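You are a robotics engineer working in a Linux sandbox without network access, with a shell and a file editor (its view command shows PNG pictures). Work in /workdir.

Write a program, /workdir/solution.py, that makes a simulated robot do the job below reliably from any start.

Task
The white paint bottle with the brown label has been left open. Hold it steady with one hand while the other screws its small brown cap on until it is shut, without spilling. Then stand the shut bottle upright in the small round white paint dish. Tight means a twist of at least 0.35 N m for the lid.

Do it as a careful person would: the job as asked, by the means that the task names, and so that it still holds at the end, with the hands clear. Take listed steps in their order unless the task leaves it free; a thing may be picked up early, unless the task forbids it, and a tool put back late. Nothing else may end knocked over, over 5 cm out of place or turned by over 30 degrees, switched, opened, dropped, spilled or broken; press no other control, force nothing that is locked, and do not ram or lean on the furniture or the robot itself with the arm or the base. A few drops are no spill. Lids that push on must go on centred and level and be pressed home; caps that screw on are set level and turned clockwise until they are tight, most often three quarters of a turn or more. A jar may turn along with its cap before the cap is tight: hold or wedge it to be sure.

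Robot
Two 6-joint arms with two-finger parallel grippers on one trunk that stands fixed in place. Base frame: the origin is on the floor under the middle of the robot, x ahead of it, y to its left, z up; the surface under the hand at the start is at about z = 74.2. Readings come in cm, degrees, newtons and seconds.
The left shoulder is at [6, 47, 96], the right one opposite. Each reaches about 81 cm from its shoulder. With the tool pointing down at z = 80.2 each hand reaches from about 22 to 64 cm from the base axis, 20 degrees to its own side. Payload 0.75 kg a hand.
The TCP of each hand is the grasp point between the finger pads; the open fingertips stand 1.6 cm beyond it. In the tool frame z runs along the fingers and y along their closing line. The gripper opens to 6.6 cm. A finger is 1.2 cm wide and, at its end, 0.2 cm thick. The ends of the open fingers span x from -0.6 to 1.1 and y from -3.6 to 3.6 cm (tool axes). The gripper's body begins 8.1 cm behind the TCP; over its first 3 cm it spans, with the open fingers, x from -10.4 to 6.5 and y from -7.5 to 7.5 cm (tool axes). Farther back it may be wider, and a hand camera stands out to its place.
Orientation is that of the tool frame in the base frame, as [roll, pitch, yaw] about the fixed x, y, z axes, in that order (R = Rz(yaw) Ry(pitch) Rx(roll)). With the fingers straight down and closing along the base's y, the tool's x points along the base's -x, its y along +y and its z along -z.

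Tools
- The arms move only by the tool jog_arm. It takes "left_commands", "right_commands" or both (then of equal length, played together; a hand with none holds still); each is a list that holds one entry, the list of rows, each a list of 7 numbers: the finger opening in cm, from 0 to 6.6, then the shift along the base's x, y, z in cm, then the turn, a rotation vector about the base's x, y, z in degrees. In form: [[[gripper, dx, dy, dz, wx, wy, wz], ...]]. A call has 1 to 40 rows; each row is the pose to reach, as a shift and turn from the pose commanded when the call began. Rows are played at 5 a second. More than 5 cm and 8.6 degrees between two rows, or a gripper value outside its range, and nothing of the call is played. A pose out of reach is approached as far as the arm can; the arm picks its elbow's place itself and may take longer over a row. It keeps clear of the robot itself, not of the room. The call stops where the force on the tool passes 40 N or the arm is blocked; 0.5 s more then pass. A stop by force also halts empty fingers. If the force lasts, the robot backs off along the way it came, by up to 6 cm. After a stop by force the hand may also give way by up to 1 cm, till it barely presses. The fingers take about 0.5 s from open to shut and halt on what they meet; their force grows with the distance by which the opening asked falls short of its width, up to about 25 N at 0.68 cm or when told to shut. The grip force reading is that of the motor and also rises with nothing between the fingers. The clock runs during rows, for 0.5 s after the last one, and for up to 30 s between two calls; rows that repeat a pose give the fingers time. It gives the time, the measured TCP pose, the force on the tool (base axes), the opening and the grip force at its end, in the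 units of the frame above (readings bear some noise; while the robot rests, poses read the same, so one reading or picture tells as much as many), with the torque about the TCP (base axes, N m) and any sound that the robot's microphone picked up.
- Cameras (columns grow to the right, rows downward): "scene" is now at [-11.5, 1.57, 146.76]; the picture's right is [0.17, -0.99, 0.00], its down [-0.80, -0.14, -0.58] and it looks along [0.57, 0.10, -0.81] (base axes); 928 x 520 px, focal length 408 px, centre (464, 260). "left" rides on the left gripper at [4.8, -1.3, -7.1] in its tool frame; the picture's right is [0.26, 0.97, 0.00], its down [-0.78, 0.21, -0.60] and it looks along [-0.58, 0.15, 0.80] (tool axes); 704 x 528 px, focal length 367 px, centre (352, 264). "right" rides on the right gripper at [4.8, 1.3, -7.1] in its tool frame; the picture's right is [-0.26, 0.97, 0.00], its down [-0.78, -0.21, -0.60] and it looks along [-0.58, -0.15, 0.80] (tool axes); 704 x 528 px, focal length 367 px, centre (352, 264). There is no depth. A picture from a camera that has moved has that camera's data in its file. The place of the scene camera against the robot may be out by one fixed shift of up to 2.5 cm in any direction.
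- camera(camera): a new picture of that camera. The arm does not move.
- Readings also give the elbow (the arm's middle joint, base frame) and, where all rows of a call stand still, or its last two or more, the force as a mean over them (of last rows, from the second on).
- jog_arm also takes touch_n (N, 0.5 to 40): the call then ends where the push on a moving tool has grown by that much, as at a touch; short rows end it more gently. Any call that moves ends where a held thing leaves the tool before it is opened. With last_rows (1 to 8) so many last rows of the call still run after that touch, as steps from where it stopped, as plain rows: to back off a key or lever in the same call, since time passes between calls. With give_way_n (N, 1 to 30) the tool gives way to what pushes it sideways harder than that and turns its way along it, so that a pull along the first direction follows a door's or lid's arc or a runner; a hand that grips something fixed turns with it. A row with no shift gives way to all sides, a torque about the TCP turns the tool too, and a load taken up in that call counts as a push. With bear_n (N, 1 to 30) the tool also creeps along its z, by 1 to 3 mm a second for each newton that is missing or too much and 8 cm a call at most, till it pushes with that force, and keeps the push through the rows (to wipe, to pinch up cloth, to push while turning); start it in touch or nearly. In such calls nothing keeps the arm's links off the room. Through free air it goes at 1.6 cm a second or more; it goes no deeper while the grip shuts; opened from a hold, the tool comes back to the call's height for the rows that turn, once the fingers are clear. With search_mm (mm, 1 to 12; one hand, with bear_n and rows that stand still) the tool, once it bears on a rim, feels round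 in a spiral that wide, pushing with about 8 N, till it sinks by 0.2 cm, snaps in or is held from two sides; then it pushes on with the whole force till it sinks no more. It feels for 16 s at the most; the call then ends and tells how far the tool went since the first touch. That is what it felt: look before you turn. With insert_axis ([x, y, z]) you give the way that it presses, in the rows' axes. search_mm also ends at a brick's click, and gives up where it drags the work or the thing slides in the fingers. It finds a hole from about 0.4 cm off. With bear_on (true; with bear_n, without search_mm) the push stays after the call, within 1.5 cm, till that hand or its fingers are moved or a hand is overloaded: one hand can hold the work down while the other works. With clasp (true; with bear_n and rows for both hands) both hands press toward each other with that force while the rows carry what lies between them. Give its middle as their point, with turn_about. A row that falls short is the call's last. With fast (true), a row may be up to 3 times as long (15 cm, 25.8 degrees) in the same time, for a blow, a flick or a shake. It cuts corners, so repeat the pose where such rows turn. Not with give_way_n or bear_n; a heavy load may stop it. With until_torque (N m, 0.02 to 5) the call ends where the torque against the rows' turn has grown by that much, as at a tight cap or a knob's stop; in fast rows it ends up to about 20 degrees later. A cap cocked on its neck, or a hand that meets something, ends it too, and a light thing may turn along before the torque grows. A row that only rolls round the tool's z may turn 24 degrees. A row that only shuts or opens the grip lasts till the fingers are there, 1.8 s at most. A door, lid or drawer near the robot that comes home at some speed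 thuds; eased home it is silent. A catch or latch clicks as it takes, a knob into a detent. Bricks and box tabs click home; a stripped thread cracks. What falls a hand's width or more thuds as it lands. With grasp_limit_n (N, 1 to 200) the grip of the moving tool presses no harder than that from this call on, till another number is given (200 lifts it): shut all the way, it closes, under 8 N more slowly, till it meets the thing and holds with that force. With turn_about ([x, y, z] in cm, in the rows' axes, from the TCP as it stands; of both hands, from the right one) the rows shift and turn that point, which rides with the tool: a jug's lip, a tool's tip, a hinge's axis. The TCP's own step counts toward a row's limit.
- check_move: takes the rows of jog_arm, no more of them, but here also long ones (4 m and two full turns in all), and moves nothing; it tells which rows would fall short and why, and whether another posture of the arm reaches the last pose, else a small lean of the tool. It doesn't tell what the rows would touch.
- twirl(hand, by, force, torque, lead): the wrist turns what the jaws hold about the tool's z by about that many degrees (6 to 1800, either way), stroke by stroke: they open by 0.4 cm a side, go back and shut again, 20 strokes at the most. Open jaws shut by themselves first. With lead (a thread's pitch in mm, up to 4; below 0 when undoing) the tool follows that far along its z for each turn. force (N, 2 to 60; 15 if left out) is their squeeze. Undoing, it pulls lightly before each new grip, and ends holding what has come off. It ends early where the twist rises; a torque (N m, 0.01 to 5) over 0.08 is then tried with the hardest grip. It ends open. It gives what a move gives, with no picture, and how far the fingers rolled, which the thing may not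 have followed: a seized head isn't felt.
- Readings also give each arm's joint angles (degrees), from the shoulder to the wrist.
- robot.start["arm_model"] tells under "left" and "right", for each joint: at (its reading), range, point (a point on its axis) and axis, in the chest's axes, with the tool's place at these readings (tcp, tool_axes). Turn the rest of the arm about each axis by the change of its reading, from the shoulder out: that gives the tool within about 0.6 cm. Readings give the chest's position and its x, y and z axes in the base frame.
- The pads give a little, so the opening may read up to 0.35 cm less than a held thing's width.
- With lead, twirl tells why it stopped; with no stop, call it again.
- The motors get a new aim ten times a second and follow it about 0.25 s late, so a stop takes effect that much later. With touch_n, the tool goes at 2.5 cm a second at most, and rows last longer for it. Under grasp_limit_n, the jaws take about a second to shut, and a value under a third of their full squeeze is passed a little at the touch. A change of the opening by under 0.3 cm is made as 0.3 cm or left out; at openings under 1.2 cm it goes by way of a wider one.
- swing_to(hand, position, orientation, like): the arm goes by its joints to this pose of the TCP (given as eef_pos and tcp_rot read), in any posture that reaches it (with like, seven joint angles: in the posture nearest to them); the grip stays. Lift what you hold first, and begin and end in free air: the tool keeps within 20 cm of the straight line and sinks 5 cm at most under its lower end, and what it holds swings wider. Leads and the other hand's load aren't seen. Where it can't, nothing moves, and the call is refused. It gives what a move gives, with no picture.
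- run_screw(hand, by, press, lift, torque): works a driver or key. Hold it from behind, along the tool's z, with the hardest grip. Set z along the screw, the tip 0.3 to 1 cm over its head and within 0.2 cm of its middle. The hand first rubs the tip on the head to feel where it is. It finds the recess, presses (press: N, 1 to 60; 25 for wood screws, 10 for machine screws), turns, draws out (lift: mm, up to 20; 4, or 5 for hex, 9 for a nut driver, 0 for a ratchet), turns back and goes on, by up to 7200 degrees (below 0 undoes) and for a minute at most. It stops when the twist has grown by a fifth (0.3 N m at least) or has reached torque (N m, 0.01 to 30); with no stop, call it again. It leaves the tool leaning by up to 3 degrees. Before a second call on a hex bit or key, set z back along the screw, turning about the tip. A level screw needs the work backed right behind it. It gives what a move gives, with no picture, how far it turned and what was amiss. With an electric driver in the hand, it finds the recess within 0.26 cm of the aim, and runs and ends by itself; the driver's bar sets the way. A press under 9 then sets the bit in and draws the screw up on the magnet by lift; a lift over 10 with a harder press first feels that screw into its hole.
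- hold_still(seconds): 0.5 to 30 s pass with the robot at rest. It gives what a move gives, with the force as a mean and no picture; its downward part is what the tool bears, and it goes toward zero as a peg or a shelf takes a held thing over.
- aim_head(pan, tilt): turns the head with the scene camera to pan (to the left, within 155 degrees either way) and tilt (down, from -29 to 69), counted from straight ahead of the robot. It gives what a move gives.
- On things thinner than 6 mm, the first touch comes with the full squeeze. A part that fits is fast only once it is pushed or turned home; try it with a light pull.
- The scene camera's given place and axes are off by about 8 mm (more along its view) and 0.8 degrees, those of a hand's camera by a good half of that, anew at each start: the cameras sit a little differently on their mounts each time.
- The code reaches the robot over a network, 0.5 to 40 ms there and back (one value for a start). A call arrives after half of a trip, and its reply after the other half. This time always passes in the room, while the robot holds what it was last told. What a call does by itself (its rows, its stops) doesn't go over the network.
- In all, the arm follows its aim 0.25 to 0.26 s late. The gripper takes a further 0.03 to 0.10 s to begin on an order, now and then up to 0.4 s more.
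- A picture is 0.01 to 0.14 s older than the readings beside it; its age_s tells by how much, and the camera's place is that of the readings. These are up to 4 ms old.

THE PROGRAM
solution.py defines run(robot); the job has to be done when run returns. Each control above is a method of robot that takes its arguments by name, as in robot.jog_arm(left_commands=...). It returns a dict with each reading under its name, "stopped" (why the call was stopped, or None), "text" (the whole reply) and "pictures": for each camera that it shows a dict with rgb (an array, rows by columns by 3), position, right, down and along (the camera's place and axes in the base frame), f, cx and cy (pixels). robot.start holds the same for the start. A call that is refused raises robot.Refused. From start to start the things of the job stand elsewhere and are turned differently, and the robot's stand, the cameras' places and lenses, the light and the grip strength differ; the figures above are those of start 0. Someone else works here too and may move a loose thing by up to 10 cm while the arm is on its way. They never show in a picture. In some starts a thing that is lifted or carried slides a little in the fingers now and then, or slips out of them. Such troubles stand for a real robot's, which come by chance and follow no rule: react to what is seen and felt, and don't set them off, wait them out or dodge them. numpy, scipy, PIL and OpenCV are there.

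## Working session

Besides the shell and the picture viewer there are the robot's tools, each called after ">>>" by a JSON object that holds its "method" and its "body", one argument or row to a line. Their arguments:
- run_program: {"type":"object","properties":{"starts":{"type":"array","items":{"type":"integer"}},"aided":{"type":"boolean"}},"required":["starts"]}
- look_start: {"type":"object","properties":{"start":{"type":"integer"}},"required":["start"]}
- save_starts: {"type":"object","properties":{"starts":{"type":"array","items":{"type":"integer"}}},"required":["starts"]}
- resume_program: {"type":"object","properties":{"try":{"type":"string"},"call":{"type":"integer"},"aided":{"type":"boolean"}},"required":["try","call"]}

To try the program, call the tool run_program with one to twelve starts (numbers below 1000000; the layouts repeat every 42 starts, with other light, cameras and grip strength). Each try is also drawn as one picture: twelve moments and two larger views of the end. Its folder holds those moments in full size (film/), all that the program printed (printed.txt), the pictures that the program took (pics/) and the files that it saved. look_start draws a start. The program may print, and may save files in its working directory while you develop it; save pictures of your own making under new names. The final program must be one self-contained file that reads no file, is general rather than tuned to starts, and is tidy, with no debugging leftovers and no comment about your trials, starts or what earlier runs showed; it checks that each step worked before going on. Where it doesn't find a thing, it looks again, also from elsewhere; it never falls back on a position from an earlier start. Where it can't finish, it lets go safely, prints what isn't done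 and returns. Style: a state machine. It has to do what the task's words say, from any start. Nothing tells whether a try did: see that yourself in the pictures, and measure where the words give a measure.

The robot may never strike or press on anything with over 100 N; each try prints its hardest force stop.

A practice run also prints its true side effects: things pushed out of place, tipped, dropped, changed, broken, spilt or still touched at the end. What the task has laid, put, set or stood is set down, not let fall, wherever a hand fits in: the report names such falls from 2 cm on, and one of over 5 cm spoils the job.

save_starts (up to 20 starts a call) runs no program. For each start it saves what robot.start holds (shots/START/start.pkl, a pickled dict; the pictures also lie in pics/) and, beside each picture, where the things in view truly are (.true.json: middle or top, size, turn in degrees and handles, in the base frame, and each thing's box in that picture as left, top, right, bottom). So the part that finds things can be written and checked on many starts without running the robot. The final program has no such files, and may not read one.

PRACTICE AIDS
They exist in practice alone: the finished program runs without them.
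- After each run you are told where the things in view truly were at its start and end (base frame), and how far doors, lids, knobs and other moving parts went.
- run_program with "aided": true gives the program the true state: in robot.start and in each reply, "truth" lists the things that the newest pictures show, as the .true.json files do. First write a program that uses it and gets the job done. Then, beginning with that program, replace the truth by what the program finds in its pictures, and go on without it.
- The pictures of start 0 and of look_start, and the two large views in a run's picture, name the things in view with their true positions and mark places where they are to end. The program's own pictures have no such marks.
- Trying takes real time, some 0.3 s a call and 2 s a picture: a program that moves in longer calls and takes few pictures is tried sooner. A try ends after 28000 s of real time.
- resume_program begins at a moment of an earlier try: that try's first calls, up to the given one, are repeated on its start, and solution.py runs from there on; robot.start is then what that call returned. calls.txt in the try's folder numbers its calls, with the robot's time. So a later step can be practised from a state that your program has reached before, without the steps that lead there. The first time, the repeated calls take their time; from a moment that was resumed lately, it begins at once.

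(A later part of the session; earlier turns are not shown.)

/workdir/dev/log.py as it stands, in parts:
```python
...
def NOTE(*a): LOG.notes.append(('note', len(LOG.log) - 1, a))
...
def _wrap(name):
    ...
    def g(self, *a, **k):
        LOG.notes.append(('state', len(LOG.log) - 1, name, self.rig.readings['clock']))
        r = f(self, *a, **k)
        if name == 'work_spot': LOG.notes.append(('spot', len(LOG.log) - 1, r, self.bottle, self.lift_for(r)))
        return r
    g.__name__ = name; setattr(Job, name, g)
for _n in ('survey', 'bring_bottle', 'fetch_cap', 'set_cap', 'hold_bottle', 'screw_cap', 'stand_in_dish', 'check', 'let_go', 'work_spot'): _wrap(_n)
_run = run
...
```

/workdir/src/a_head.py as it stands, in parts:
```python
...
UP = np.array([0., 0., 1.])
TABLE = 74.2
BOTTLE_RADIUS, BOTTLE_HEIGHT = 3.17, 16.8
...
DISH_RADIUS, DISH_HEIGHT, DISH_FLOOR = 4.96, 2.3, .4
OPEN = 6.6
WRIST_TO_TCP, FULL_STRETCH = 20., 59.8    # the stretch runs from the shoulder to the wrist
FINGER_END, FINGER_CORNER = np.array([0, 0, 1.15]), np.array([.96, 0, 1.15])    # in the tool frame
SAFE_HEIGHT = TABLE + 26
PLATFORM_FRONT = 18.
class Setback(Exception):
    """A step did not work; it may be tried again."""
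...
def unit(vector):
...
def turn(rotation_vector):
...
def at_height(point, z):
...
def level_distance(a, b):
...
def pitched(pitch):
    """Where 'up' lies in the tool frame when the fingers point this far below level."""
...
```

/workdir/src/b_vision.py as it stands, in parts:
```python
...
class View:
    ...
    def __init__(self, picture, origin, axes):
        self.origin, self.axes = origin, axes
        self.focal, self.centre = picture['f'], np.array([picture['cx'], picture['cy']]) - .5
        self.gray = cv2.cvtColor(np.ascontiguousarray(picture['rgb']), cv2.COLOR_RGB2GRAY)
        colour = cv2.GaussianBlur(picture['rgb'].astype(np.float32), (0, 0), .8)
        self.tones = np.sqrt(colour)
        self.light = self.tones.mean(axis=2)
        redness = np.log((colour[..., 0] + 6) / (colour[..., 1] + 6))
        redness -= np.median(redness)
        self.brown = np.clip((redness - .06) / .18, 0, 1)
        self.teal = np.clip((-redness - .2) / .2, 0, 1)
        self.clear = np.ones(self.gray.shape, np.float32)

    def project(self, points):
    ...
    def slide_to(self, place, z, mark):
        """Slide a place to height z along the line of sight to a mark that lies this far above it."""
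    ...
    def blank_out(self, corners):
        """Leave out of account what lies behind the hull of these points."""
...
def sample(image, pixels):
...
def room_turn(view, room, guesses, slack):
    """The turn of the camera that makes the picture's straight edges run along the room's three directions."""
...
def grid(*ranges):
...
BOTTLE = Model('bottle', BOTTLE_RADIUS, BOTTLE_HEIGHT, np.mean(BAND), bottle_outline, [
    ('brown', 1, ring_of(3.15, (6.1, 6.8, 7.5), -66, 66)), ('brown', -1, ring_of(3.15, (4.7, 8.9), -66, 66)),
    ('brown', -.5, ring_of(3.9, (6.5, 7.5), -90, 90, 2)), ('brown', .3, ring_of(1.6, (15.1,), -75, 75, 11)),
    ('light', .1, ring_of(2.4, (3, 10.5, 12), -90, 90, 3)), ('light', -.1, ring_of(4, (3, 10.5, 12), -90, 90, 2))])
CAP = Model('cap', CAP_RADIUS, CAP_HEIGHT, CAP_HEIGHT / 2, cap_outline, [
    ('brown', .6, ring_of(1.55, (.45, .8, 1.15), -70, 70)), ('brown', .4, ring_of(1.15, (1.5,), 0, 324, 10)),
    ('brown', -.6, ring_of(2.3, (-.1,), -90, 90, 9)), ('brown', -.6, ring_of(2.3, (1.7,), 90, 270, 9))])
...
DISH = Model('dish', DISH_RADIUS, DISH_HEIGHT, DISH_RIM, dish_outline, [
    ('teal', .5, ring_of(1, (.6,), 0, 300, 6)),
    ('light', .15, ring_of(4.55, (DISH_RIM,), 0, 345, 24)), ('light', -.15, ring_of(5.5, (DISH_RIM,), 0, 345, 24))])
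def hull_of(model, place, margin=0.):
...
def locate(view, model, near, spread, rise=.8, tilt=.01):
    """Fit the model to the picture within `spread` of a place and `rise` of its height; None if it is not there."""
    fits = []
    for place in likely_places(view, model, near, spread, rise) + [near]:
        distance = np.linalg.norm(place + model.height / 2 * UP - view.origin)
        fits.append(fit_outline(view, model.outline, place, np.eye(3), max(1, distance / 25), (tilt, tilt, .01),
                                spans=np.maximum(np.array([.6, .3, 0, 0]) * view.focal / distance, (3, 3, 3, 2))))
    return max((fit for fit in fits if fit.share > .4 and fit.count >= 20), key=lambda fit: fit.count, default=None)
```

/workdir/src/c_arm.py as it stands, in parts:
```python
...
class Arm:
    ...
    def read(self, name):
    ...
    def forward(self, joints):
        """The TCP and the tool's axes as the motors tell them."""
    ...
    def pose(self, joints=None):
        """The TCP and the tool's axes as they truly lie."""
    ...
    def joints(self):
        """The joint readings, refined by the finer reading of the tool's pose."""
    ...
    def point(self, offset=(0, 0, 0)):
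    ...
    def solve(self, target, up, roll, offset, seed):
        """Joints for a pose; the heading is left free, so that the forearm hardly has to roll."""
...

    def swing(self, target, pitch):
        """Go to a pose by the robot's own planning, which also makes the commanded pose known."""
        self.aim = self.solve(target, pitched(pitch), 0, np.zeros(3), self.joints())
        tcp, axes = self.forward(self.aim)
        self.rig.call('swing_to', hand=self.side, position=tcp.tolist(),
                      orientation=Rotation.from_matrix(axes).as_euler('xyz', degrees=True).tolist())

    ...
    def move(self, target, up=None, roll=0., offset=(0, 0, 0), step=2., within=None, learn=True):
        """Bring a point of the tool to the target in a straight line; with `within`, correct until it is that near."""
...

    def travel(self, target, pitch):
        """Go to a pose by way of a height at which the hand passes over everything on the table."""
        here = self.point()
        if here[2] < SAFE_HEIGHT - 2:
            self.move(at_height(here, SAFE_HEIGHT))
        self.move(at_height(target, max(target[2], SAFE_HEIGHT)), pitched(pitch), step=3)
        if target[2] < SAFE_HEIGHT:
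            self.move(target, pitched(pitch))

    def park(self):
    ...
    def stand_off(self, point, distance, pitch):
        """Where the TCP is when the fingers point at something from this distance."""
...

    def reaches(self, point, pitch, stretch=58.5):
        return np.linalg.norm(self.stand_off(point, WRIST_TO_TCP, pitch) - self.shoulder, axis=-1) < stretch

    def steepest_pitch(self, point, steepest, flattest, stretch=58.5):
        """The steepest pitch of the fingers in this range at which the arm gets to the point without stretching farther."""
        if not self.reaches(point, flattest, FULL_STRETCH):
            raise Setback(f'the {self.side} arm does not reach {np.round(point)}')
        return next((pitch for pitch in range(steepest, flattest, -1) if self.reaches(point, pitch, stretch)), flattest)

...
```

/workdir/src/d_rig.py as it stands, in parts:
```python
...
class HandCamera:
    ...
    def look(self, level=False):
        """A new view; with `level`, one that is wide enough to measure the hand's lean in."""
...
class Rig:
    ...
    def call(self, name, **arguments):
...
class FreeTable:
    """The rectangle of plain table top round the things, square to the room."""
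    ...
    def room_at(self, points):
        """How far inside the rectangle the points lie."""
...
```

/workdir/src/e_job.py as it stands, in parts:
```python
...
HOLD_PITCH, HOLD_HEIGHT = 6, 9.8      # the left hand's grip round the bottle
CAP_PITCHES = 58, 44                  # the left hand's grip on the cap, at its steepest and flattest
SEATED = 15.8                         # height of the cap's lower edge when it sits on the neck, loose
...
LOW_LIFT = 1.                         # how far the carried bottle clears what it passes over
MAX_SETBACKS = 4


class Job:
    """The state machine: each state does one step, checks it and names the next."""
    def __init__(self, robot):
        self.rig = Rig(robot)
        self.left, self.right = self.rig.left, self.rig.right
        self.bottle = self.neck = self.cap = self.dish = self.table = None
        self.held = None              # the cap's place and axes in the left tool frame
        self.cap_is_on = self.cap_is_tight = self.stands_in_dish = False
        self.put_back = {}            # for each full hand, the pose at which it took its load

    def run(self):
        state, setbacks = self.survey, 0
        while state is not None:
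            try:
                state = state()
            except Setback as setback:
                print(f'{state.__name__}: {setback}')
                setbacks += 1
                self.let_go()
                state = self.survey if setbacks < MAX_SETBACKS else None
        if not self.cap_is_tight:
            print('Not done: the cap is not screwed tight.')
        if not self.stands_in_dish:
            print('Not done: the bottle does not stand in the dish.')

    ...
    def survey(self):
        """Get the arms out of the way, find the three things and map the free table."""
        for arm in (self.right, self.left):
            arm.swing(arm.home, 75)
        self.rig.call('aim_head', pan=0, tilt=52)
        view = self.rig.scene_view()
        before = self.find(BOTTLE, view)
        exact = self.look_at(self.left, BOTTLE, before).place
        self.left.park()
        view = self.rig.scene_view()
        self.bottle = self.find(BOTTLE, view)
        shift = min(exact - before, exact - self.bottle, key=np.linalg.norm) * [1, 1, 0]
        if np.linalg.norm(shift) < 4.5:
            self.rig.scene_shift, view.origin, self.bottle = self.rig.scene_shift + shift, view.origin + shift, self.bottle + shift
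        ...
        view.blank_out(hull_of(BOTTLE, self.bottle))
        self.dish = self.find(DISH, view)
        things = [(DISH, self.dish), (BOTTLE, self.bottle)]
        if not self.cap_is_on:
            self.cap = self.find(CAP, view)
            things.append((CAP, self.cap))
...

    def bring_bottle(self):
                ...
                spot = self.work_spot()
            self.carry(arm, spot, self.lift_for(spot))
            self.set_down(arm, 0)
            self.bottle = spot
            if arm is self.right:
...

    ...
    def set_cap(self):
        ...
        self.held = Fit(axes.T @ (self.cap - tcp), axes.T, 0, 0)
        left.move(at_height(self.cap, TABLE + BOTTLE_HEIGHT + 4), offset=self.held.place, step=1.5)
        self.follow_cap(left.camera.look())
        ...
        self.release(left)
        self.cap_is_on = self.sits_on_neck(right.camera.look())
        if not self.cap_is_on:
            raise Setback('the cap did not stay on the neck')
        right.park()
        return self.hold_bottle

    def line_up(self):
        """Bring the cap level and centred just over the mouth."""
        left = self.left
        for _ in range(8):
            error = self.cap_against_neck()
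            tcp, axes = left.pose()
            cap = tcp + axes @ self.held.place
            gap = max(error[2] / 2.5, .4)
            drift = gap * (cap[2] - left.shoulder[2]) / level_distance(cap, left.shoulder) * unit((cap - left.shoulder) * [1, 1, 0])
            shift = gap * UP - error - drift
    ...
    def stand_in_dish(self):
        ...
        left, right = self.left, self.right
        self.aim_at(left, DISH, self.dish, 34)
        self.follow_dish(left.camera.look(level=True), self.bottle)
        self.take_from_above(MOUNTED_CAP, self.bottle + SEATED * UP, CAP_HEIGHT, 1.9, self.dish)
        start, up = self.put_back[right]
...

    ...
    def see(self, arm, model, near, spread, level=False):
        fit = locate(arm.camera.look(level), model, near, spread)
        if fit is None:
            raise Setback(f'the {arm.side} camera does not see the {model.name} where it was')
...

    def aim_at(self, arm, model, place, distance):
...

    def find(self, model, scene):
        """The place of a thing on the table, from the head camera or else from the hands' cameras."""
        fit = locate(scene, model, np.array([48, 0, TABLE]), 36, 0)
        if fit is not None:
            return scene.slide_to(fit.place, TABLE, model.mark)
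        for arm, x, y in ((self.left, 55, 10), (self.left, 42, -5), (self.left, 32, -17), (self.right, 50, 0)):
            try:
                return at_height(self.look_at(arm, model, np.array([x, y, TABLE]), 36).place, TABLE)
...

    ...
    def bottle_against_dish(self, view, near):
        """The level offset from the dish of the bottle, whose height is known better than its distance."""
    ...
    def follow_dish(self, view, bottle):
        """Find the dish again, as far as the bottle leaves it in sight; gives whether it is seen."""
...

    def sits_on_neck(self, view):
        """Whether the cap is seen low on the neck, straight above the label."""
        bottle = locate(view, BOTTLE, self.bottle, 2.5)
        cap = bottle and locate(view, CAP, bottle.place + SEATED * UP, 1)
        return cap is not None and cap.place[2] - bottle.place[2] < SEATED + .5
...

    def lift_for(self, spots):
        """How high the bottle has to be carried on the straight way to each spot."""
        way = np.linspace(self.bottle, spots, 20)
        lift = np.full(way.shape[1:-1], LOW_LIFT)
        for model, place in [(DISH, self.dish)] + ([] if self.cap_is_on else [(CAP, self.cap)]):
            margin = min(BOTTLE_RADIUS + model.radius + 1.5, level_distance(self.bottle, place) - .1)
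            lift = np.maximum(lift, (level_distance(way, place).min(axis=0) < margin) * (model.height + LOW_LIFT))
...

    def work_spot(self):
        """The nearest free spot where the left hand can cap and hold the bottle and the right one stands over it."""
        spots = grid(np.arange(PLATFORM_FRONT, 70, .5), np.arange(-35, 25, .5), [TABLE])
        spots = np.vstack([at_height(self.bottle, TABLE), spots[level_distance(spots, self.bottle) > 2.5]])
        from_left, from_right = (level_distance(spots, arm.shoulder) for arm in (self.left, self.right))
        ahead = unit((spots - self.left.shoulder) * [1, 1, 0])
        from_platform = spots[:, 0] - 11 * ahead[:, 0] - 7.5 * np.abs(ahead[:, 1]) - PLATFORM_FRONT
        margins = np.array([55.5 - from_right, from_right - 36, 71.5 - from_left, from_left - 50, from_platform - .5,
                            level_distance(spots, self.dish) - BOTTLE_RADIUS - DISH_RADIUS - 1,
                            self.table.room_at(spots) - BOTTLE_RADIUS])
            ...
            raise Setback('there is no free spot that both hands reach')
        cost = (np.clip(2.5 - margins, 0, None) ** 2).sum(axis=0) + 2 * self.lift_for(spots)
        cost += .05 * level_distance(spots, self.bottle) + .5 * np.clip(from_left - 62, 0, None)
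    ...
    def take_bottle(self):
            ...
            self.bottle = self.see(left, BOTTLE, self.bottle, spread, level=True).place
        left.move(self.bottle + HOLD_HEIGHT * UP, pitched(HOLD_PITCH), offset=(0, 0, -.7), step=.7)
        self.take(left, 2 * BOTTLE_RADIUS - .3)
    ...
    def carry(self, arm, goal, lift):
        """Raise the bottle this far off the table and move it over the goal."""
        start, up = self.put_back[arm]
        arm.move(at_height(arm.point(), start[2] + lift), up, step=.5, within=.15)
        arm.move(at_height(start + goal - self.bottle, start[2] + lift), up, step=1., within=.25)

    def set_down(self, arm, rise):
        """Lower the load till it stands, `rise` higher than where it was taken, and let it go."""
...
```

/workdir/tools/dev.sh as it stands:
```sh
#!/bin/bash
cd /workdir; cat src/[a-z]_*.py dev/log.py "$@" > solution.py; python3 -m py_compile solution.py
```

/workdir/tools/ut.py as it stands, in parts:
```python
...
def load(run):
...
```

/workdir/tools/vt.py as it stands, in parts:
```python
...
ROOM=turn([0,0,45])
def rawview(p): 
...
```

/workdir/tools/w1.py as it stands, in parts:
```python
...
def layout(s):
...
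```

View /workdir/view/a.png

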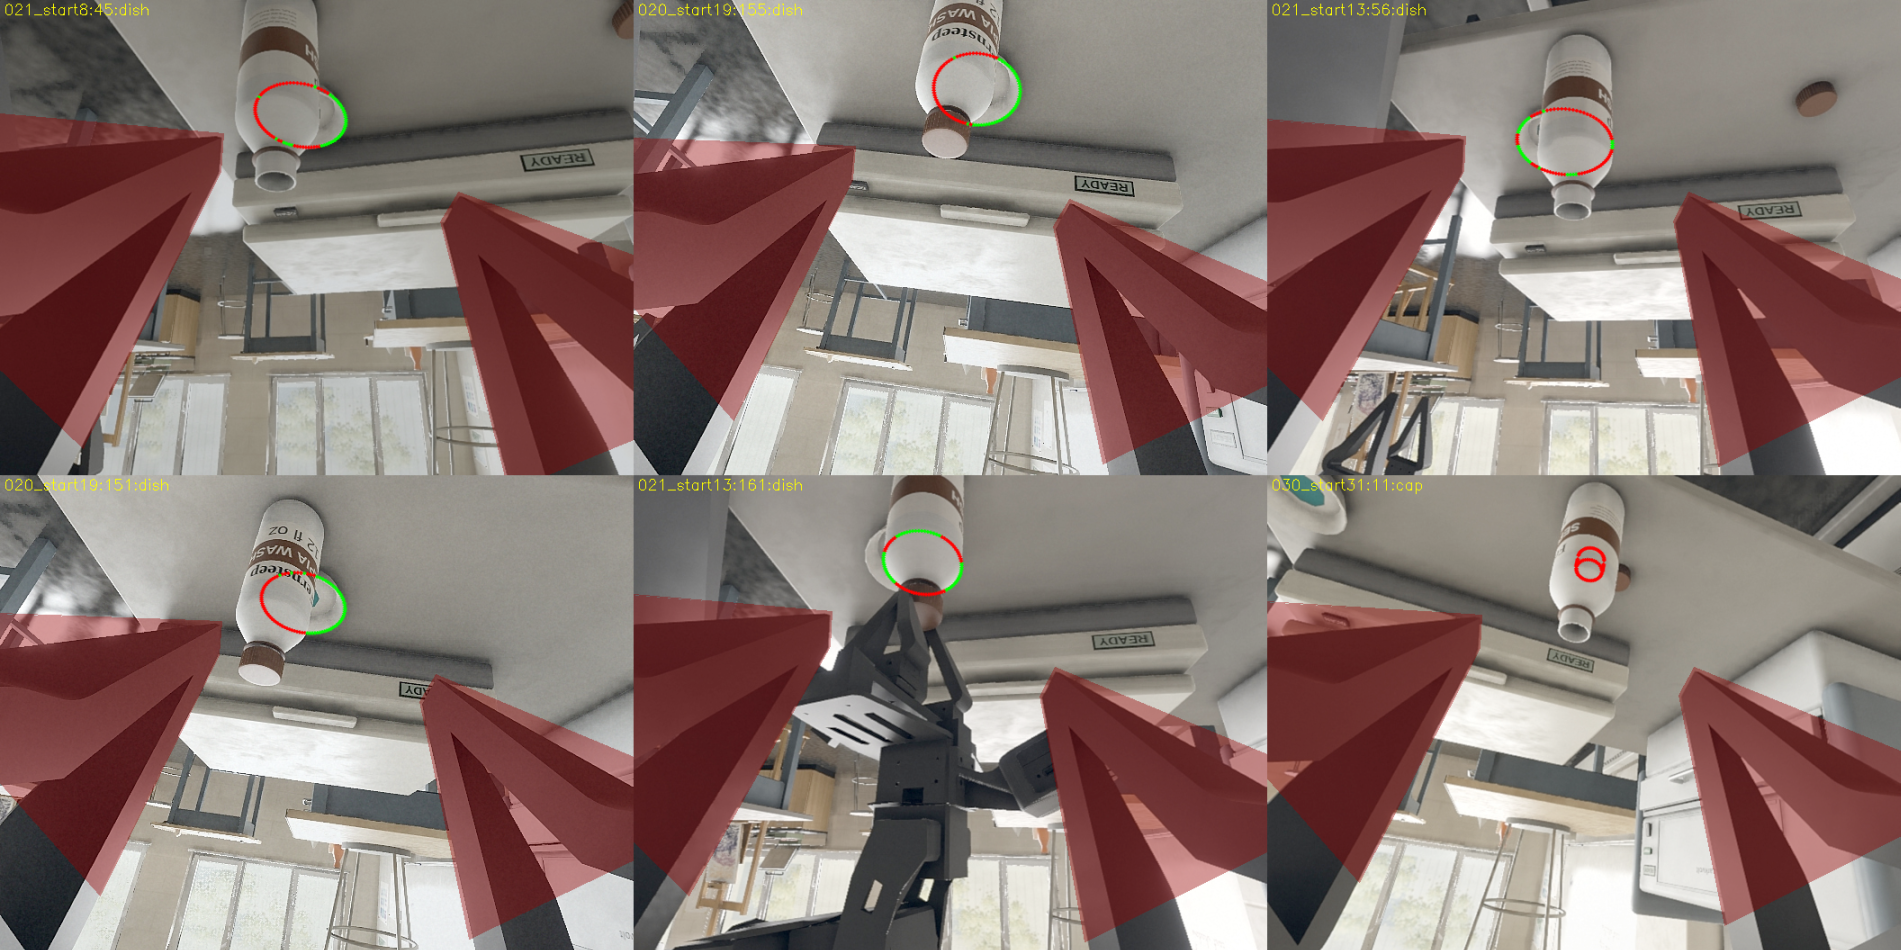

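```bash
cd /workdir && python3 - <<'E'
def sub(path, old, new):
    s=open(path).read(); assert s.count(old)==1,(path,old,s.count(old)); open(path,'w').write(s.replace(old,new))
A='src/c_arm.py'; J='src/e_job.py'; V='src/b_vision.py'
sub(A,'''    def swing(self, target, pitch):
        """Go to a pose by the robot's own planning, which also makes the commanded pose known."""
        self.aim = self.solve(target, pitched(pitch), 0, np.zeros(3), self.joints())
        tcp, axes = self.forward(self.aim)
        self.rig.call('swing_to', hand=self.side, position=tcp.tolist(),
''','''    def swing(self, joints):
        """Go to a posture by the robot's own planning, which also makes the commanded pose known."""
        self.aim = joints
        tcp, axes = self.forward(joints)
        self.rig.call('swing_to', hand=self.side, position=tcp.tolist(), like=np.insert(joints, 2, 0).tolist(),
''')
sub(A,'''    def travel(self, target, pitch):
        """Go to a pose by way of a height at which the hand passes over everything on the table."""
        here = self.point()
        if here[2] < SAFE_HEIGHT - 2:
            self.move(at_height(here, SAFE_HEIGHT))
''','''    def rise(self, height, step=2.):
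        """Go up to this height, drawing the hand in if the arm is too short to go straight up."""
        tcp, axes = self.pose()
        wrist = at_height(tcp, height) - WRIST_TO_TCP * axes[:, 2] - self.shoulder
        excess = np.hypot(*wrist[:2]) - np.sqrt(EASY_STRETCH ** 2 - wrist[2] ** 2)
        self.move(self.stand_off(at_height(tcp, height), max(excess, 0), 0), step=step)

    def travel(self, target, pitch):
        """Go to a pose by way of a height at which the hand passes over everything on the table."""
        if self.point()[2] < SAFE_HEIGHT - 2:
            self.rise(SAFE_HEIGHT)
            self.swing(self.aim)
''')
sub(A,"def reaches(self, point, pitch, stretch=58.5):","def reaches(self, point, pitch, stretch=EASY_STRETCH):")
sub(A,"flattest, stretch=58.5):","flattest, stretch=EASY_STRETCH):")
sub('src/a_head.py',"WRIST_TO_TCP, FULL_STRETCH = 20., 59.8    # the stretch runs from the shoulder to the wrist\n","WRIST_TO_TCP = 20.\nEASY_STRETCH, FULL_STRETCH = 58.5, 59.8    # from the shoulder to the wrist\n")
sub(J,"            arm.swing(arm.home, 75)\n","            arm.swing(arm.solve(arm.home, pitched(75), 0, np.zeros(3), arm.joints()))\n")
sub(J,"left.move(at_height(self.cap, TABLE + BOTTLE_HEIGHT + 4), offset=self.held.place, step=1.5)","left.rise(TABLE + BOTTLE_HEIGHT + 5.5, step=1.5)")
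sub(J,"        self.bottle = self.neck = self.cap = self.dish = self.table = None\n","        self.bottle = self.cap = self.dish = np.array([48, 0, TABLE])    # the search begins in the middle of the arms' reach\n        self.neck = self.table = None\n")
sub(J,"before = self.find(BOTTLE, view)","before = self.find(BOTTLE, view, self.bottle)")
sub(J,"self.bottle = self.find(BOTTLE, view)","self.bottle = self.find(BOTTLE, view, before)")
sub(J,"self.dish = self.find(DISH, view)","self.dish = self.find(DISH, view, self.dish)")
sub(J,"self.cap = self.find(CAP, view)","self.cap = self.find(CAP, view, self.cap)")
sub(J,'''    def find(self, model, scene):
        """The place of a thing on the table, from the head camera or else from the hands' cameras."""
        fit = locate(scene, model, np.array([48, 0, TABLE]), 36, 0)
        if fit is not None:
            return scene.slide_to(fit.place, TABLE, model.mark)
        for arm, x, y in ((self.left, 55, 10), (self.left, 42, -5), (self.left, 32, -17), (self.right, 50, 0)):
''','''    def find(self, model, scene, near):
        """The place of a thing on the table, from the head camera or else from the hands' cameras."""
        fit = locate(scene, model, at_height(near, TABLE), 36, 0)
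        if fit is not None:
            return scene.slide_to(fit.place, TABLE, model.mark)
        for arm, x, y in ((self.left, *near[:2]), (self.left, 57, 12), (self.right, 50, 0), (self.left, 34, -15)):
''')
sub(J,'''        fit = locate(arm.camera.look(level), model, near, spread)
''','''        view = arm.camera.look(level)
        if model is CAP or model is DISH:
            view.blank_out(hull_of(BOTTLE, self.bottle, .3))
        fit = locate(view, model, near, spread)
''')
sub(J,'''        self.aim_at(left, DISH, self.dish, 34)
        self.follow_dish(left.camera.look(level=True), self.bottle)
''','''        beyond_bottle = level_distance(self.dish, left.shoulder) - level_distance(self.bottle, left.shoulder)
        self.aim_at(left, DISH, left.stand_off(self.dish, max(beyond_bottle - 7, 0), 0), 34)
        self.follow_dish(left.camera.look(level=True), self.bottle)
        if level_distance(self.bottle, self.dish) < 2 and self.stands_upright_in_dish():
            return self.finish
''')
sub(J,'''        right.park()
        return self.check

    def check(self):
        view = self.left.camera.look()
        self.bottle = at_height(self.dish, TABLE + DISH_FLOOR)
        self.stands_in_dish = self.sits_on_neck(view) and np.linalg.norm(self.bottle_against_dish(view, self.bottle)) < 1.3
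        if not self.stands_in_dish:
            raise Setback('the bottle does not stand upright in the dish')
        self.left.park()
        return None
''','''        right.park()
        if not self.stands_upright_in_dish():
            raise Setback('the bottle does not stand upright in the dish')
        return self.finish

    def finish(self):
        self.is_done = True
        self.left.park()
        return None
''')
sub(J,"self.cap_is_on = self.cap_is_tight = self.stands_in_dish = False","self.cap_is_on = self.cap_is_tight = self.is_done = False")
sub(J,"        if not self.stands_in_dish:\n            print","        if not self.is_done:\n            print")
sub(J,'''    def sits_on_neck(self, view):
        """Whether the cap is seen low on the neck, straight above the label."""
        bottle = locate(view, BOTTLE, self.bottle, 2.5)
''','''    def stands_upright_in_dish(self):
        view, place = self.left.camera.look(), at_height(self.dish, TABLE + DISH_FLOOR)
        return self.sits_on_neck(view, place) and np.linalg.norm(self.bottle_against_dish(view, place)) < 1.3

    def label_height(self):
        """The height of the brown label's upper edge against the left hand, which holds the bottle."""
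        view, heights = self.left.camera.look(), np.arange(-4, -.5, .05)
        front = self.left.stand_off(self.left.point(HOLD_POINT), BOTTLE_RADIUS, 0)
        browner = sample(view.redness, view.project(front + heights[:, None] * UP))
        steps = browner[:-4] - browner[4:]
        return heights[2 + steps.argmax()] if steps.max() > .12 else None

    def sits_on_neck(self, view, near):
        """Whether the cap is seen low on the neck, straight above the label."""
        bottle = locate(view, BOTTLE, near, 2.5)
''')
sub(J,"self.sits_on_neck(right.camera.look())","self.sits_on_neck(right.camera.look(), self.bottle)")
sub(J,"offset=(0, 0, -.7), step=.7)","offset=HOLD_POINT, step=.7)")
sub(J,"CAP_PITCHES = 58","HOLD_POINT = np.array([0, 0, -.7])    # where the bottle's axis lies in the tool frame then\nCAP_PITCHES = 58")
sub(V,'''        redness = np.log((colour[..., 0] + 6) / (colour[..., 1] + 6))
        redness -= np.median(redness)
        self.brown = np.clip((redness - .06) / .18, 0, 1)
        self.teal = np.clip((-redness - .2) / .2, 0, 1)
''','''        self.redness = np.log((colour[..., 0] + 6) / (colour[..., 1] + 6))
        self.redness -= np.median(self.redness)
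        self.brown = np.clip((self.redness - .06) / .18, 0, 1)
        self.teal = np.clip((-self.redness - .2) / .2, 0, 1)
''')
sub(V,"    return max((fit for fit in fits if fit.share > .4 and fit.count >= 20)","    least_share = .55 if model is DISH else .4\n    return max((fit for fit in fits if fit.share > least_share and fit.count >= 20)")
sub(J,'''            self.carry(arm, spot, self.lift_for(spot))
            self.set_down(arm, 0)
''','''            corner, lift = self.way_to(spot, arm)
            if arm is self.left:
                self.carry_by_body([self.bottle, corner, spot], lift)
            else:
                self.carry(arm, corner, lift)
                self.carry(arm, spot, lift)
            self.set_down(arm, 0)
''')
sub(J,'''    def lift_for(self, spots):
        """How high the bottle has to be carried on the straight way to each spot."""
        way = np.linspace(self.bottle, spots, 20)
''','''    def lift_for(self, start, spots):
        """How high the bottle has to be carried on the straight way to each spot."""
        way = np.linspace(start, spots, 20)
''')
sub(J,"level_distance(self.bottle, place) - .1)","level_distance(start, place) - .1)")
sub(J,'''    def work_spot(self):
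        """The nearest free spot where the left hand can cap and hold the bottle and the right one stands over it."""
        spots = grid(np.arange(PLATFORM_FRONT, 70, .5), np.arange(-35, 25, .5), [TABLE])
        spots = np.vstack([at_height(self.bottle, TABLE), spots[level_distance(spots, self.bottle) > 2.5]])
        from_left, from_right = (level_distance(spots, arm.shoulder) for arm in (self.left, self.right))
        ahead = unit((spots - self.left.shoulder) * [1, 1, 0])
        from_platform = spots[:, 0] - 11 * ahead[:, 0] - 7.5 * np.abs(ahead[:, 1]) - PLATFORM_FRONT
        margins = np.array([55.5 - from_right, from_right - 36, 71.5 - from_left, from_left - 50, from_platform - .5,
''','''    def from_platform(self, spots):
        """How far the left hand keeps from the robot's platform as it holds the bottle at each spot."""
        ahead = unit((spots - self.left.shoulder) * [1, 1, 0])
        return spots[:, 0] - 11 * ahead[:, 0] - 7.5 * np.abs(ahead[:, 1]) - PLATFORM_FRONT - .5

    def way_to(self, spot, arm):
        """A corner by which the bottle goes round the other things where there is room, and the lift for that way."""
        start, up = self.put_back[arm]
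        corners = SPOTS[(self.table.room_at(SPOTS) > BOTTLE_RADIUS - 1) & (self.from_platform(SPOTS) > 0)
                        & arm.reaches(SPOTS + start - self.bottle + LOW_LIFT * UP, np.degrees(np.arcsin(-up[2])))]
        corners = np.vstack([(self.bottle + spot) / 2, corners])
        lifts = np.maximum(self.lift_for(self.bottle, corners), self.lift_for(spot, corners))
        best = (20 * lifts + level_distance(corners, self.bottle) + level_distance(corners, spot)).argmin()
        return corners[best], lifts[best]

    def work_spot(self):
        """The nearest free spot where the left hand can cap and hold the bottle and the right one stands over it."""
        spots = np.vstack([at_height(self.bottle, TABLE), SPOTS[level_distance(SPOTS, self.bottle) > 2.5]])
        from_left, from_right = (level_distance(spots, arm.shoulder) for arm in (self.left, self.right))
        margins = np.array([55.5 - from_right, from_right - 36, 71.5 - from_left, from_left - 50, self.from_platform(spots),
''')
sub(J,"2 * self.lift_for(spots)","2 * self.lift_for(self.bottle, spots)")
sub(J,"MAX_SETBACKS = 4\n","MAX_SETBACKS = 4\nSPOTS = grid(np.arange(PLATFORM_FRONT, 70, .5), np.arange(-35, 25, .5), [TABLE])\n")
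sub(J,'''        arm.move(at_height(arm.point(), start[2] + lift), up, step=.5, within=.15)
        arm.move(at_height(start + goal - self.bottle, start[2] + lift), up, step=1., within=.25)
''','''        if arm.point()[2] < start[2] + lift - .35:
            arm.move(at_height(arm.point(), start[2] + lift), up, step=.5, within=.12)
        if level_distance(arm.point(), start + goal - self.bottle) > .5:
            arm.move(at_height(start + goal - self.bottle, start[2] + lift), up, step=1., within=.25)

    def carry_by_body(self, way, lift):
        """The left hand carries the bottle in short legs, and after each allows for how far it has slid in the fingers."""
        left, label = self.left, self.label_height()
        legs = [np.linspace(a, b, int(level_distance(a, b) / 7) + 2)[1:] for a, b in zip(way, way[1:])]
        for stop in np.vstack([way[0], *legs]):
            self.carry(left, stop, lift)
            (start, up), before, label = self.put_back[left], label, self.label_height()
            NOTE('label', before or 0, label or 0)
            if before is None or label is None:
                self.put_back[left] = left.point() - min(lift, 1.3) * UP, up
                raise Setback('the bottle has slid through the fingers')
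            self.put_back[left] = start + (before - label) * UP, up
''')
sub('dev/log.py',"'check', ","'finish', ")
sub('dev/log.py',"self.lift_for(r)","self.lift_for(self.bottle, r)")
E
tools/dev.sh; cd tools; cat > w4.py <<'E'
# work spot and way on all layouts, true places
from vt import *
from w1 import layout
np.set_printoptions(precision=1,suppress=True,linewidth=200)
class Rb: 
    Refused=Exception
def job_for(s):
    T=layout(s); b,d=T['sepia wash bottle'],T['paint dish']; c=T.get('lid')
    r=Rb(); r.start=pickle.load(open(f'/workdir/shots/{s}/start.pkl','rb')); j=Job(r)
    v=rawview(r.start['pictures']['scene']); v.axes=turn(room_turn(v,ROOM,[np.zeros(3)],1.))@v.axes
    f=locate(v,DISH,at_height(d,TABLE),6,0)
    if f is None or c is None: return None
    v.origin=v.origin+at_height(d,TABLE)-f.place
    j.bottle,j.dish,j.cap=(at_height(x,TABLE) for x in (b,d,c))
    j.table=FreeTable(v,ROOM,[(DISH,j.dish),(BOTTLE,j.bottle),(CAP,j.cap)]); return j
def plan(j):
    spot=j.work_spot()
    if j.left.reaches(j.bottle+HOLD_HEIGHT*UP,HOLD_PITCH,57): arm=j.left; j.put_back[arm]=j.bottle+HOLD_HEIGHT*UP,pitched(6)
    else: arm=j.right; j.put_back[arm]=j.bottle+17*UP,pitched(min(arm.steepest_pitch(at_height(e,95),90,55) for e in (spot,j.bottle)))
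    return spot,arm,*j.way_to(spot,arm)
if __name__=='__main__':
  for s in range(42):
    j=job_for(s)
    if j is None: print(s,'-'); continue
    spot,arm,corner,lift=plan(j)
    print(s,arm.side[0],'b',j.bottle[:2],'d',j.dish[:2],'c',j.cap[:2],'spot',spot[:2],'fl %.0f fr %.0f'%tuple(level_distance(spot,a.shoulder) for a in (j.left,j.right)),'straight',j.lift_for(j.bottle,spot),'corner',corner[:2],lift,'room %.1f'%j.table.room_at(corner))
E
python3 w4.py
```

```text
0 l b [48.2  7.7] d [ 27.5 -11.2] c [58.  12.7] spot [39.  -5.5] fl 62 fr 53 straight 1.0 corner [43.6  1.1] 1.0 room 11.1
1 l b [44.3 -7.2] d [ 30.1 -13.9] c [54.4  9.2] spot [39.  -5.5] fl 62 fr 53 straight 1.0 corner [41.6 -6.3] 1.0 room 9.1
2 l b [48.  -1.9] d [ 35.7 -15.3] c [50.9  5.7] spot [36.5 -3.5] fl 59 fr 53 straight 1.0 corner [42.2 -2.7] 1.0 room 10.7
3 l b [38.3 -0.2] d [ 29.2 -18.7] c [54.4  9.2] spot [35.5 -3. ] fl 58 fr 53 straight 1.0 corner [36.  -2.5] 1.0 room 7.7
4 l b [47.9 -4.9] d [ 24.9 -15.4] c [50.9  5.7] spot [39.  -5.5] fl 62 fr 53 straight 1.0 corner [43.5 -5.2] 1.0 room 8.1
5 l b [52.7  2.1] d [24.5 -8.1] c [40.3  2.1] spot [ 34.5 -11. ] fl 65 fr 46 straight 1.0 corner [43.6 -4.5] 1.0 room 3.5
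6 -
7 l b [57.1 -0.5] d [ 28.1 -14.4] c [54.4  9.2] spot [39.  -5.5] fl 62 fr 53 straight 1.0 corner [48. -3.] 1.0 room 6.4
8 -
9 l b [54.7  3.4] d [ 36.7 -23.1] c [61.5  9.2] spot [39.  -5.5] fl 62 fr 53 straight 1.0 corner [46.9 -1.1] 1.0 room 9.4
10 l b [49.1 13.9] d [39.3 -7.2] c [58.  12.7] spot [32.  -0.5] fl 54 fr 53 straight 1.0 corner [40.5  6.7] 1.0 room 4.9
11 l b [37.7  0.2] d [ 32.9 -15.9] c [50.9  5.7] spot [35.5 -3. ] fl 58 fr 53 straight 1.0 corner [36.6 -1.4] 1.0 room 7.4
12 l b [53.2  5.4] d [35.6  0.4] c [58.  12.8] spot [42.5 -8.5] fl 66 fr 53 straight 1.0 corner [47.9 -1.5] 1.0 room 7.6
13 l b [45.4 10.6] d [ 35.2 -11.3] c [54.4  9.2] spot [33.5 -1. ] fl 55 fr 54 straight 1.0 corner [39.5  4.8] 1.0 room 5.0
14 l b [44.2 -4.7] d [ 36.5 -18. ] c [50.9  5.7] spot [39.  -5.5] fl 62 fr 53 straight 1.0 corner [41.6 -5.1] 1.0 room 9.5
15 l b [50.5 -4.9] d [31.1 -5.8] c [54.4  9.2] spot [42. -8.] fl 66 fr 53 straight 1.0 corner [46.2 -6.5] 1.0 room 4.7
16 l b [64.2 13.7] d [33.5 -5.1] c [54.4  9.2] spot [43.5 -9.5] fl 68 fr 53 straight 2.6 corner [59.5  5. ] 1.0 room 4.5
17 l b [44.   8.3] d [35.4 -7.8] c [50.9  5.7] spot [ 31.5 -18. ] fl 70 fr 39 straight 3.3 corner [37.8 -4.8] 3.3 room 10.6
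18 l b [34.9  0.2] d [ 32.7 -18.5] c [54.4  9.2] spot [34.9  0.2] fl 55 fr 55 straight 1.0 corner [34.9  0.2] 1.0 room 5.5
19 l b [64.4 11.8] d [ 46.8 -11.2] c [58.   5.7] spot [37.5 -4.5] fl 60 fr 53 straight 2.6 corner [56.  12.5] 1.0 room 6.8
20 l b [ 34.2 -20.7] d [ 24.4 -11.8] c [54.4  9.2] spot [35.5 -7.5] fl 62 fr 49 straight 1.0 corner [ 34.9 -14.1] 1.0 room 7.9
21 l b [54.9 -2. ] d [40.  -6.2] c [50.9  5.7] spot [ 32. -14.] fl 66 fr 42 straight 3.3 corner [43.5 -8. ] 3.3 room 6.1
22 l b [45.4  1.1] d [ 26.9 -15.8] c [58.  12.7] spot [39.  -5.5] fl 62 fr 53 straight 1.0 corner [42.2 -2.2] 1.0 room 11.1
23 l b [61.   3.9] d [39.5 -3.2] c [54.4  9.2] spot [ 32.  -11.5] fl 64 fr 44 straight 3.3 corner [ 42.5 -14. ] 1.0 room 3.0
24 l b [59.5  2.9] d [39.7 -6. ] c [54.4  9.2] spot [ 32.  -14.5] fl 67 fr 42 straight 3.3 corner [45.8 -5.8] 3.3 room 6.5
25 l b [ 38.8 -17.9] d [ 25.4 -24.5] c [50.9  5.7] spot [33.5 -8.5] fl 62 fr 47 straight 1.0 corner [ 36.1 -13.2] 1.0 room 8.1
26 l b [59.   2.6] d [ 36.1 -11.5] c [50.9  5.7] spot [33. -1.] fl 55 fr 53 straight 2.6 corner [52. -1.] 1.0 room 5.0
27 l b [54.  -1.4] d [38.  -5.3] c [58.  12.7] spot [ 36.  -15.5] fl 69 fr 44 straight 3.3 corner [ 36.  -15.5] 3.3 room 5.0
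28 l b [ 44.7 -14. ] d [ 34.6 -21.1] c [50.9  5.7] spot [38. -6.] fl 62 fr 52 straight 1.0 corner [38. -6.] 1.0 room 11.6
29 r b [ 39.9 -25. ] d [ 26.3 -19.1] c [54.4  2.1] spot [33.5 -8.5] fl 62 fr 47 straight 1.0 corner [ 36.7 -16.8] 1.0 room 9.7
30 l b [65.9 12.7] d [36.2 -6.8] c [54.4  9.2] spot [ 32. -17.] fl 69 fr 40 straight 3.3 corner [ 41. -16.] 1.0 room 2.7
31 l b [49.1 13.8] d [ 33.2 -15.8] c [58.  12.7] spot [37. -4.] fl 60 fr 53 straight 1.0 corner [43.   4.9] 1.0 room 7.5
32 l b [40.3  0.2] d [26.7 -7.8] c [54.4  9.2] spot [38. -5.] fl 61 fr 53 straight 1.0 corner [39.1 -2.4] 1.0 room 10.4
33 -
34 l b [45.8 12.4] d [39.2  1.3] c [58.  12.7] spot [33.  -8.5] fl 62 fr 47 straight 3.3 corner [39.4  2. ] 3.3 room 7.0
35 r b [ 44.3 -19.4] d [ 30.6 -14.6] c [61.5  9.2] spot [38.5 -5.5] fl 62 fr 53 straight 1.0 corner [ 41.4 -12.4] 1.0 room 9.4
36 l b [64.7  9.8] d [40.4 -2.8] c [58.   5.7] spot [ 32.  -10.5] fl 63 fr 45 straight 3.3 corner [ 43.5 -14. ] 2.6 room 6.8
37 -
38 l b [50.4 -0.3] d [ 33.7 -19.6] c [54.4  9.2] spot [39.  -5.5] fl 62 fr 53 straight 1.0 corner [44.7 -2.9] 1.0 room 9.3
39 l b [54.4 -3.3] d [ 26.4 -12.7] c [54.4  9.2] spot [39.  -5.5] fl 62 fr 53 straight 1.0 corner [46.7 -4.4] 1.0 room 6.4
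40 l b [49.6 -6.9] d [ 38.3 -13.4] c [58.  12.7] spot [34.5 -2. ] fl 57 fr 53 straight 1.0 corner [42.  -4.5] 1.0 room 10.6
41 -
```

>>> {"method": "run_program", "body": {
  "starts": [34,23,17,21,24,27,30,15],
  "aided": true
}}

```text
start 34: the program ran to its end; ended at 330 s after 164 calls; force stops 0; side effects: none; picture: runs/031_start34/film.png
truly, at the start (base frame, cm): sepia wash bottle middle [45.8, 12.4, 82.6], turned 147.0 degrees; paint dish middle [39.2, 1.3, 75.4], turned 149.0 degrees; flatbed scanner scan button middle [44.0, -22.8, 83.5], slid to -0.0 (shut 0.0, open 0.2); lid middle [58.0, 12.7, 75.0], turned -45.0 degrees; scanner lid middle [71.3, -24.7, 85.0], turned to -0.0 degrees (shut 0.0, open 80.0)
truly, at the end (base frame, cm): sepia wash bottle middle [39.1, 1.4, 83.0], turned 122.0 degrees; paint dish middle [39.2, 1.3, 75.4], turned 149.0 degrees; flatbed scanner scan button middle [44.0, -22.8, 83.5], slid to -0.0 (shut 0.0, open 0.2); lid middle [39.1, 1.4, 91.0], turned 25.0 degrees
truly, parts that move: flatbed scanner scan button slides from 0 (shut) to 2 (open) mm: -0 at the start, -0 to -0 on the way, -0 at the end; scanner lid turns from 0 (shut) to 80 (open) degrees: -0 at the start, -0 to -0 on the way, -0 at the end

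start 23: the program ran to its end; ended at 365 s after 190 calls; force stops 0; side effects: none; picture: runs/031_start23/film.png
truly, at the start (base frame, cm): sepia wash bottle middle [61.0, 3.9, 82.6], turned 114.0 degrees; paint dish middle [39.5, -3.2, 75.4], turned 7.0 degrees; flatbed scanner scan button middle [40.4, -26.3, 83.5], slid to -0.0 (shut 0.0, open 0.2); lid middle [54.4, 9.2, 75.0], turned -45.0 degrees; scanner lid middle [67.8, -28.2, 85.0], turned to -0.0 degrees (shut 0.0, open 80.0)
truly, at the end (base frame, cm): sepia wash bottle middle [39.5, -2.9, 83.0], turned 89.0 degrees; paint dish middle [39.5, -3.2, 75.4], turned 7.0 degrees; flatbed scanner scan button middle [40.4, -26.3, 83.5], slid to -0.0 (shut 0.0, open 0.2); lid middle [39.5, -2.9, 91.0], turned 25.0 degrees
truly, parts that move: flatbed scanner scan button slides from 0 (shut) to 2 (open) mm: -0 at the start, -0 to -0 on the way, -0 at the end; scanner lid turns from 0 (shut) to 80 (open) degrees: -0 at the start, -0 to -0 on the way, -0 at the end; printer paper drawer slides from 0 (shut) to 306 (open) mm: 0 at the start, 0 to 0 on the way, 0 at the end
stand_in_dish: swing_to was refused: it found no way there; nothing moved

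start 17: the program ran to its end; ended at 341 s after 184 calls; force stops 1, the hardest at 40 N; side effects: none; picture: runs/031_start17/film.png
truly, at the start (base frame, cm): sepia wash bottle middle [44.0, 8.3, 82.6], turned 146.0 degrees; paint dish middle [35.4, -7.8, 75.4], turned 5.0 degrees; flatbed scanner scan button middle [36.9, -29.8, 83.5], slid to -0.0 (shut 0.0, open 0.2); lid middle [50.9, 5.7, 75.0], turned -45.0 degrees; scanner lid middle [64.3, -31.7, 85.0], turned to -0.0 degrees (shut 0.0, open 80.0)
truly, at the end (base frame, cm): sepia wash bottle middle [35.0, -7.5, 83.0], turned 138.0 degrees; paint dish middle [35.4, -7.8, 75.4], turned 5.0 degrees; flatbed scanner scan button middle [36.9, -29.8, 83.5], slid to -0.0 (shut 0.0, open 0.2); lid middle [35.0, -7.5, 91.0], turned 41.0 degrees; scanner lid middle [64.3, -31.7, 85.0], turned to -0.0 degrees (shut 0.0, open 80.0)
truly, parts that move: flatbed scanner scan button slides from 0 (shut) to 2 (open) mm: -0 at the start, -0 to -0 on the way, -0 at the end; scanner lid turns from 0 (shut) to 80 (open) degrees: -0 at the start, -0 to -0 on the way, -0 at the end
stand_in_dish: swing_to was refused: it found no way there; nothing moved
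letting go: the right arm was stopped: stopped in row 6 (right hand): the force on the tool passed its limit at 40 N (the readings are from after the stop) (hand on the other arm); the commanded pose is now the measured one

start 21: the program ran to its end; ended at 172 s after 85 calls; force stops 0; side effects: none; picture: runs/031_start21/film.png
truly, at the start (base frame, cm): sepia wash bottle middle [54.9, -2.0, 82.6], turned -146.0 degrees; paint dish middle [40.0, -6.2, 75.4], turned 125.0 degrees; flatbed scanner scan button middle [36.9, -29.8, 83.5], slid to -0.0 (shut 0.0, open 0.2); lid middle [50.9, 5.7, 75.0], turned -45.0 degrees; scanner lid middle [64.3, -31.7, 85.0], turned to -0.0 degrees (shut 0.0, open 80.0)
truly, at the end (base frame, cm): sepia wash bottle middle [47.0, -12.3, 83.5], turned -119.0 degrees; paint dish middle [39.8, -5.9, 75.4], turned 124.0 degrees; flatbed scanner scan button middle [36.9, -29.8, 83.5], slid to -0.0 (shut 0.0, open 0.2); scanner lid middle [64.3, -31.7, 85.0], turned to -0.0 degrees (shut 0.0, open 80.0)
truly, parts that move: flatbed scanner scan button slides from 0 (shut) to 2 (open) mm: -0 at the start, -0 to -0 on the way, -0 at the end; scanner lid turns from 0 (shut) to 80 (open) degrees: -0 at the start, -0 to -0 on the way, -0 at the end
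bring_bottle: the bottle has slid through the fingers
survey: the bottle is not found
survey: the bottle is not found
survey: the bottle is not found
Not done: the cap is not screwed tight.
Not done: the bottle does not stand in the dish.

start 24: the program ran to its end; ended at 306 s after 157 calls; force stops 0; side effects: none; picture: runs/031_start24/film.png
truly, at the start (base frame, cm): sepia wash bottle middle [59.5, 2.9, 82.6], turned -39.0 degrees; paint dish middle [39.7, -6.0, 75.4], turned -116.0 degrees; flatbed scanner scan button middle [40.5, -26.3, 83.5], slid to -0.0 (shut 0.0, open 0.2); lid middle [54.4, 9.2, 75.0], turned -45.0 degrees; scanner lid middle [67.8, -28.2, 85.0], turned to -0.0 degrees (shut 0.0, open 80.0)
truly, at the end (base frame, cm): sepia wash bottle middle [39.7, -5.9, 83.0], turned -65.0 degrees; paint dish middle [39.7, -6.0, 75.4], turned -116.0 degrees; flatbed scanner scan button middle [40.5, -26.3, 83.5], slid to -0.0 (shut 0.0, open 0.2); lid middle [39.7, -5.9, 91.0], turned 20.0 degrees
truly, parts that move: flatbed scanner scan button slides from 0 (shut) to 2 (open) mm: -0 at the start, -0 to -0 on the way, -0 at the end; scanner lid turns from 0 (shut) to 80 (open) degrees: -0 at the start, -0 to -0 on the way, -0 at the end; printer paper drawer slides from 0 (shut) to 306 (open) mm: 0 at the start, 0 to 0 on the way, 0 at the end

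start 27: the program ran to its end; ended at 335 s after 178 calls; force stops 0; side effects: none; picture: runs/031_start27/film.png
truly, at the start (base frame, cm): sepia wash bottle middle [54.0, -1.4, 82.6], turned -166.0 degrees; paint dish middle [38.0, -5.3, 75.4], turned -39.0 degrees; flatbed scanner scan button middle [44.0, -22.8, 83.5], slid to -0.0 (shut 0.0, open 0.2); lid middle [58.0, 12.7, 75.0], turned -45.0 degrees; scanner lid middle [71.3, -24.7, 85.0], turned to -0.0 degrees (shut 0.0, open 80.0)
truly, at the end (base frame, cm): sepia wash bottle middle [38.1, -5.3, 83.0], turned 180.0 degrees; paint dish middle [38.0, -5.3, 75.4], turned -39.0 degrees; flatbed scanner scan button middle [44.0, -22.8, 83.5], slid to -0.0 (shut 0.0, open 0.2); lid middle [38.1, -5.3, 91.0], turned 17.0 degrees
truly, parts that move: flatbed scanner scan button slides from 0 (shut) to 2 (open) mm: -0 at the start, -0 to -0 on the way, -0 at the end; scanner lid turns from 0 (shut) to 80 (open) degrees: -0 at the start, -0 to -0 on the way, -0 at the end

start 30: the program ran to its end; ended at 344 s after 180 calls; force stops 0; side effects: none; picture: runs/031_start30/film.png
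truly, at the start (base frame, cm): sepia wash bottle middle [65.9, 12.7, 82.6], turned 123.0 degrees; paint dish middle [36.2, -6.8, 75.4], turned 14.0 degrees; flatbed scanner scan button middle [40.4, -26.3, 83.5], slid to -0.0 (shut 0.0, open 0.2); lid middle [54.4, 9.2, 75.0], turned -45.0 degrees
truly, at the end (base frame, cm): sepia wash bottle middle [36.1, -6.7, 83.0], turned 106.0 degrees; paint dish middle [36.2, -6.8, 75.4], turned 14.0 degrees; flatbed scanner scan button middle [40.4, -26.3, 83.5], slid to -0.0 (shut 0.0, open 0.2); lid middle [36.1, -6.7, 91.0], turned 44.0 degrees
truly, parts that move: flatbed scanner scan button slides from 0 (shut) to 2 (open) mm: -0 at the start, -0 to -0 on the way, -0 at the end; printer paper drawer slides from 0 (shut) to 306 (open) mm: 0 at the start, 0 to 0 on the way, 0 at the end; scanner lid turns from 0 (shut) to 80 (open) degrees: -0 at the start, -0 to -0 on the way, -0 at the end; printer power switch turns from -7 (shut) to 7 (open) degrees: 7 at the start, 7 to 7 on the way, 7 at the end
stand_in_dish: swing_to was refused: it found no way there; nothing moved

start 15: the program ran to its end; ended at 345 s after 177 calls; force stops 0; side effects: none; picture: runs/031_start15/film.png
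truly, at the start (base frame, cm): sepia wash bottle middle [50.5, -4.9, 82.6], turned -145.0 degrees; paint dish middle [31.1, -5.8, 75.4], turned -41.0 degrees; flatbed scanner scan button middle [40.4, -26.3, 83.5], slid to -0.0 (shut 0.0, open 0.2); lid middle [54.4, 9.2, 75.0], turned -45.0 degrees; scanner lid middle [67.8, -28.2, 85.0], turned to -0.0 degrees (shut 0.0, open 80.0)
truly, at the end (base frame, cm): sepia wash bottle middle [31.0, -5.8, 83.0], turned -142.0 degrees; paint dish middle [31.1, -5.8, 75.4], turned -41.0 degrees; flatbed scanner scan button middle [40.4, -26.3, 83.5], slid to -0.0 (shut 0.0, open 0.2); lid middle [31.0, -5.8, 91.0], turned 44.0 degrees
truly, parts that move: flatbed scanner scan button slides from 0 (shut) to 2 (open) mm: -0 at the start, -0 to -0 on the way, -0 at the end; scanner lid turns from 0 (shut) to 80 (open) degrees: -0 at the start, -0 to -0 on the way, -0 at the end
stand_in_dish: swing_to was refused: it found no way there; nothing moved
```

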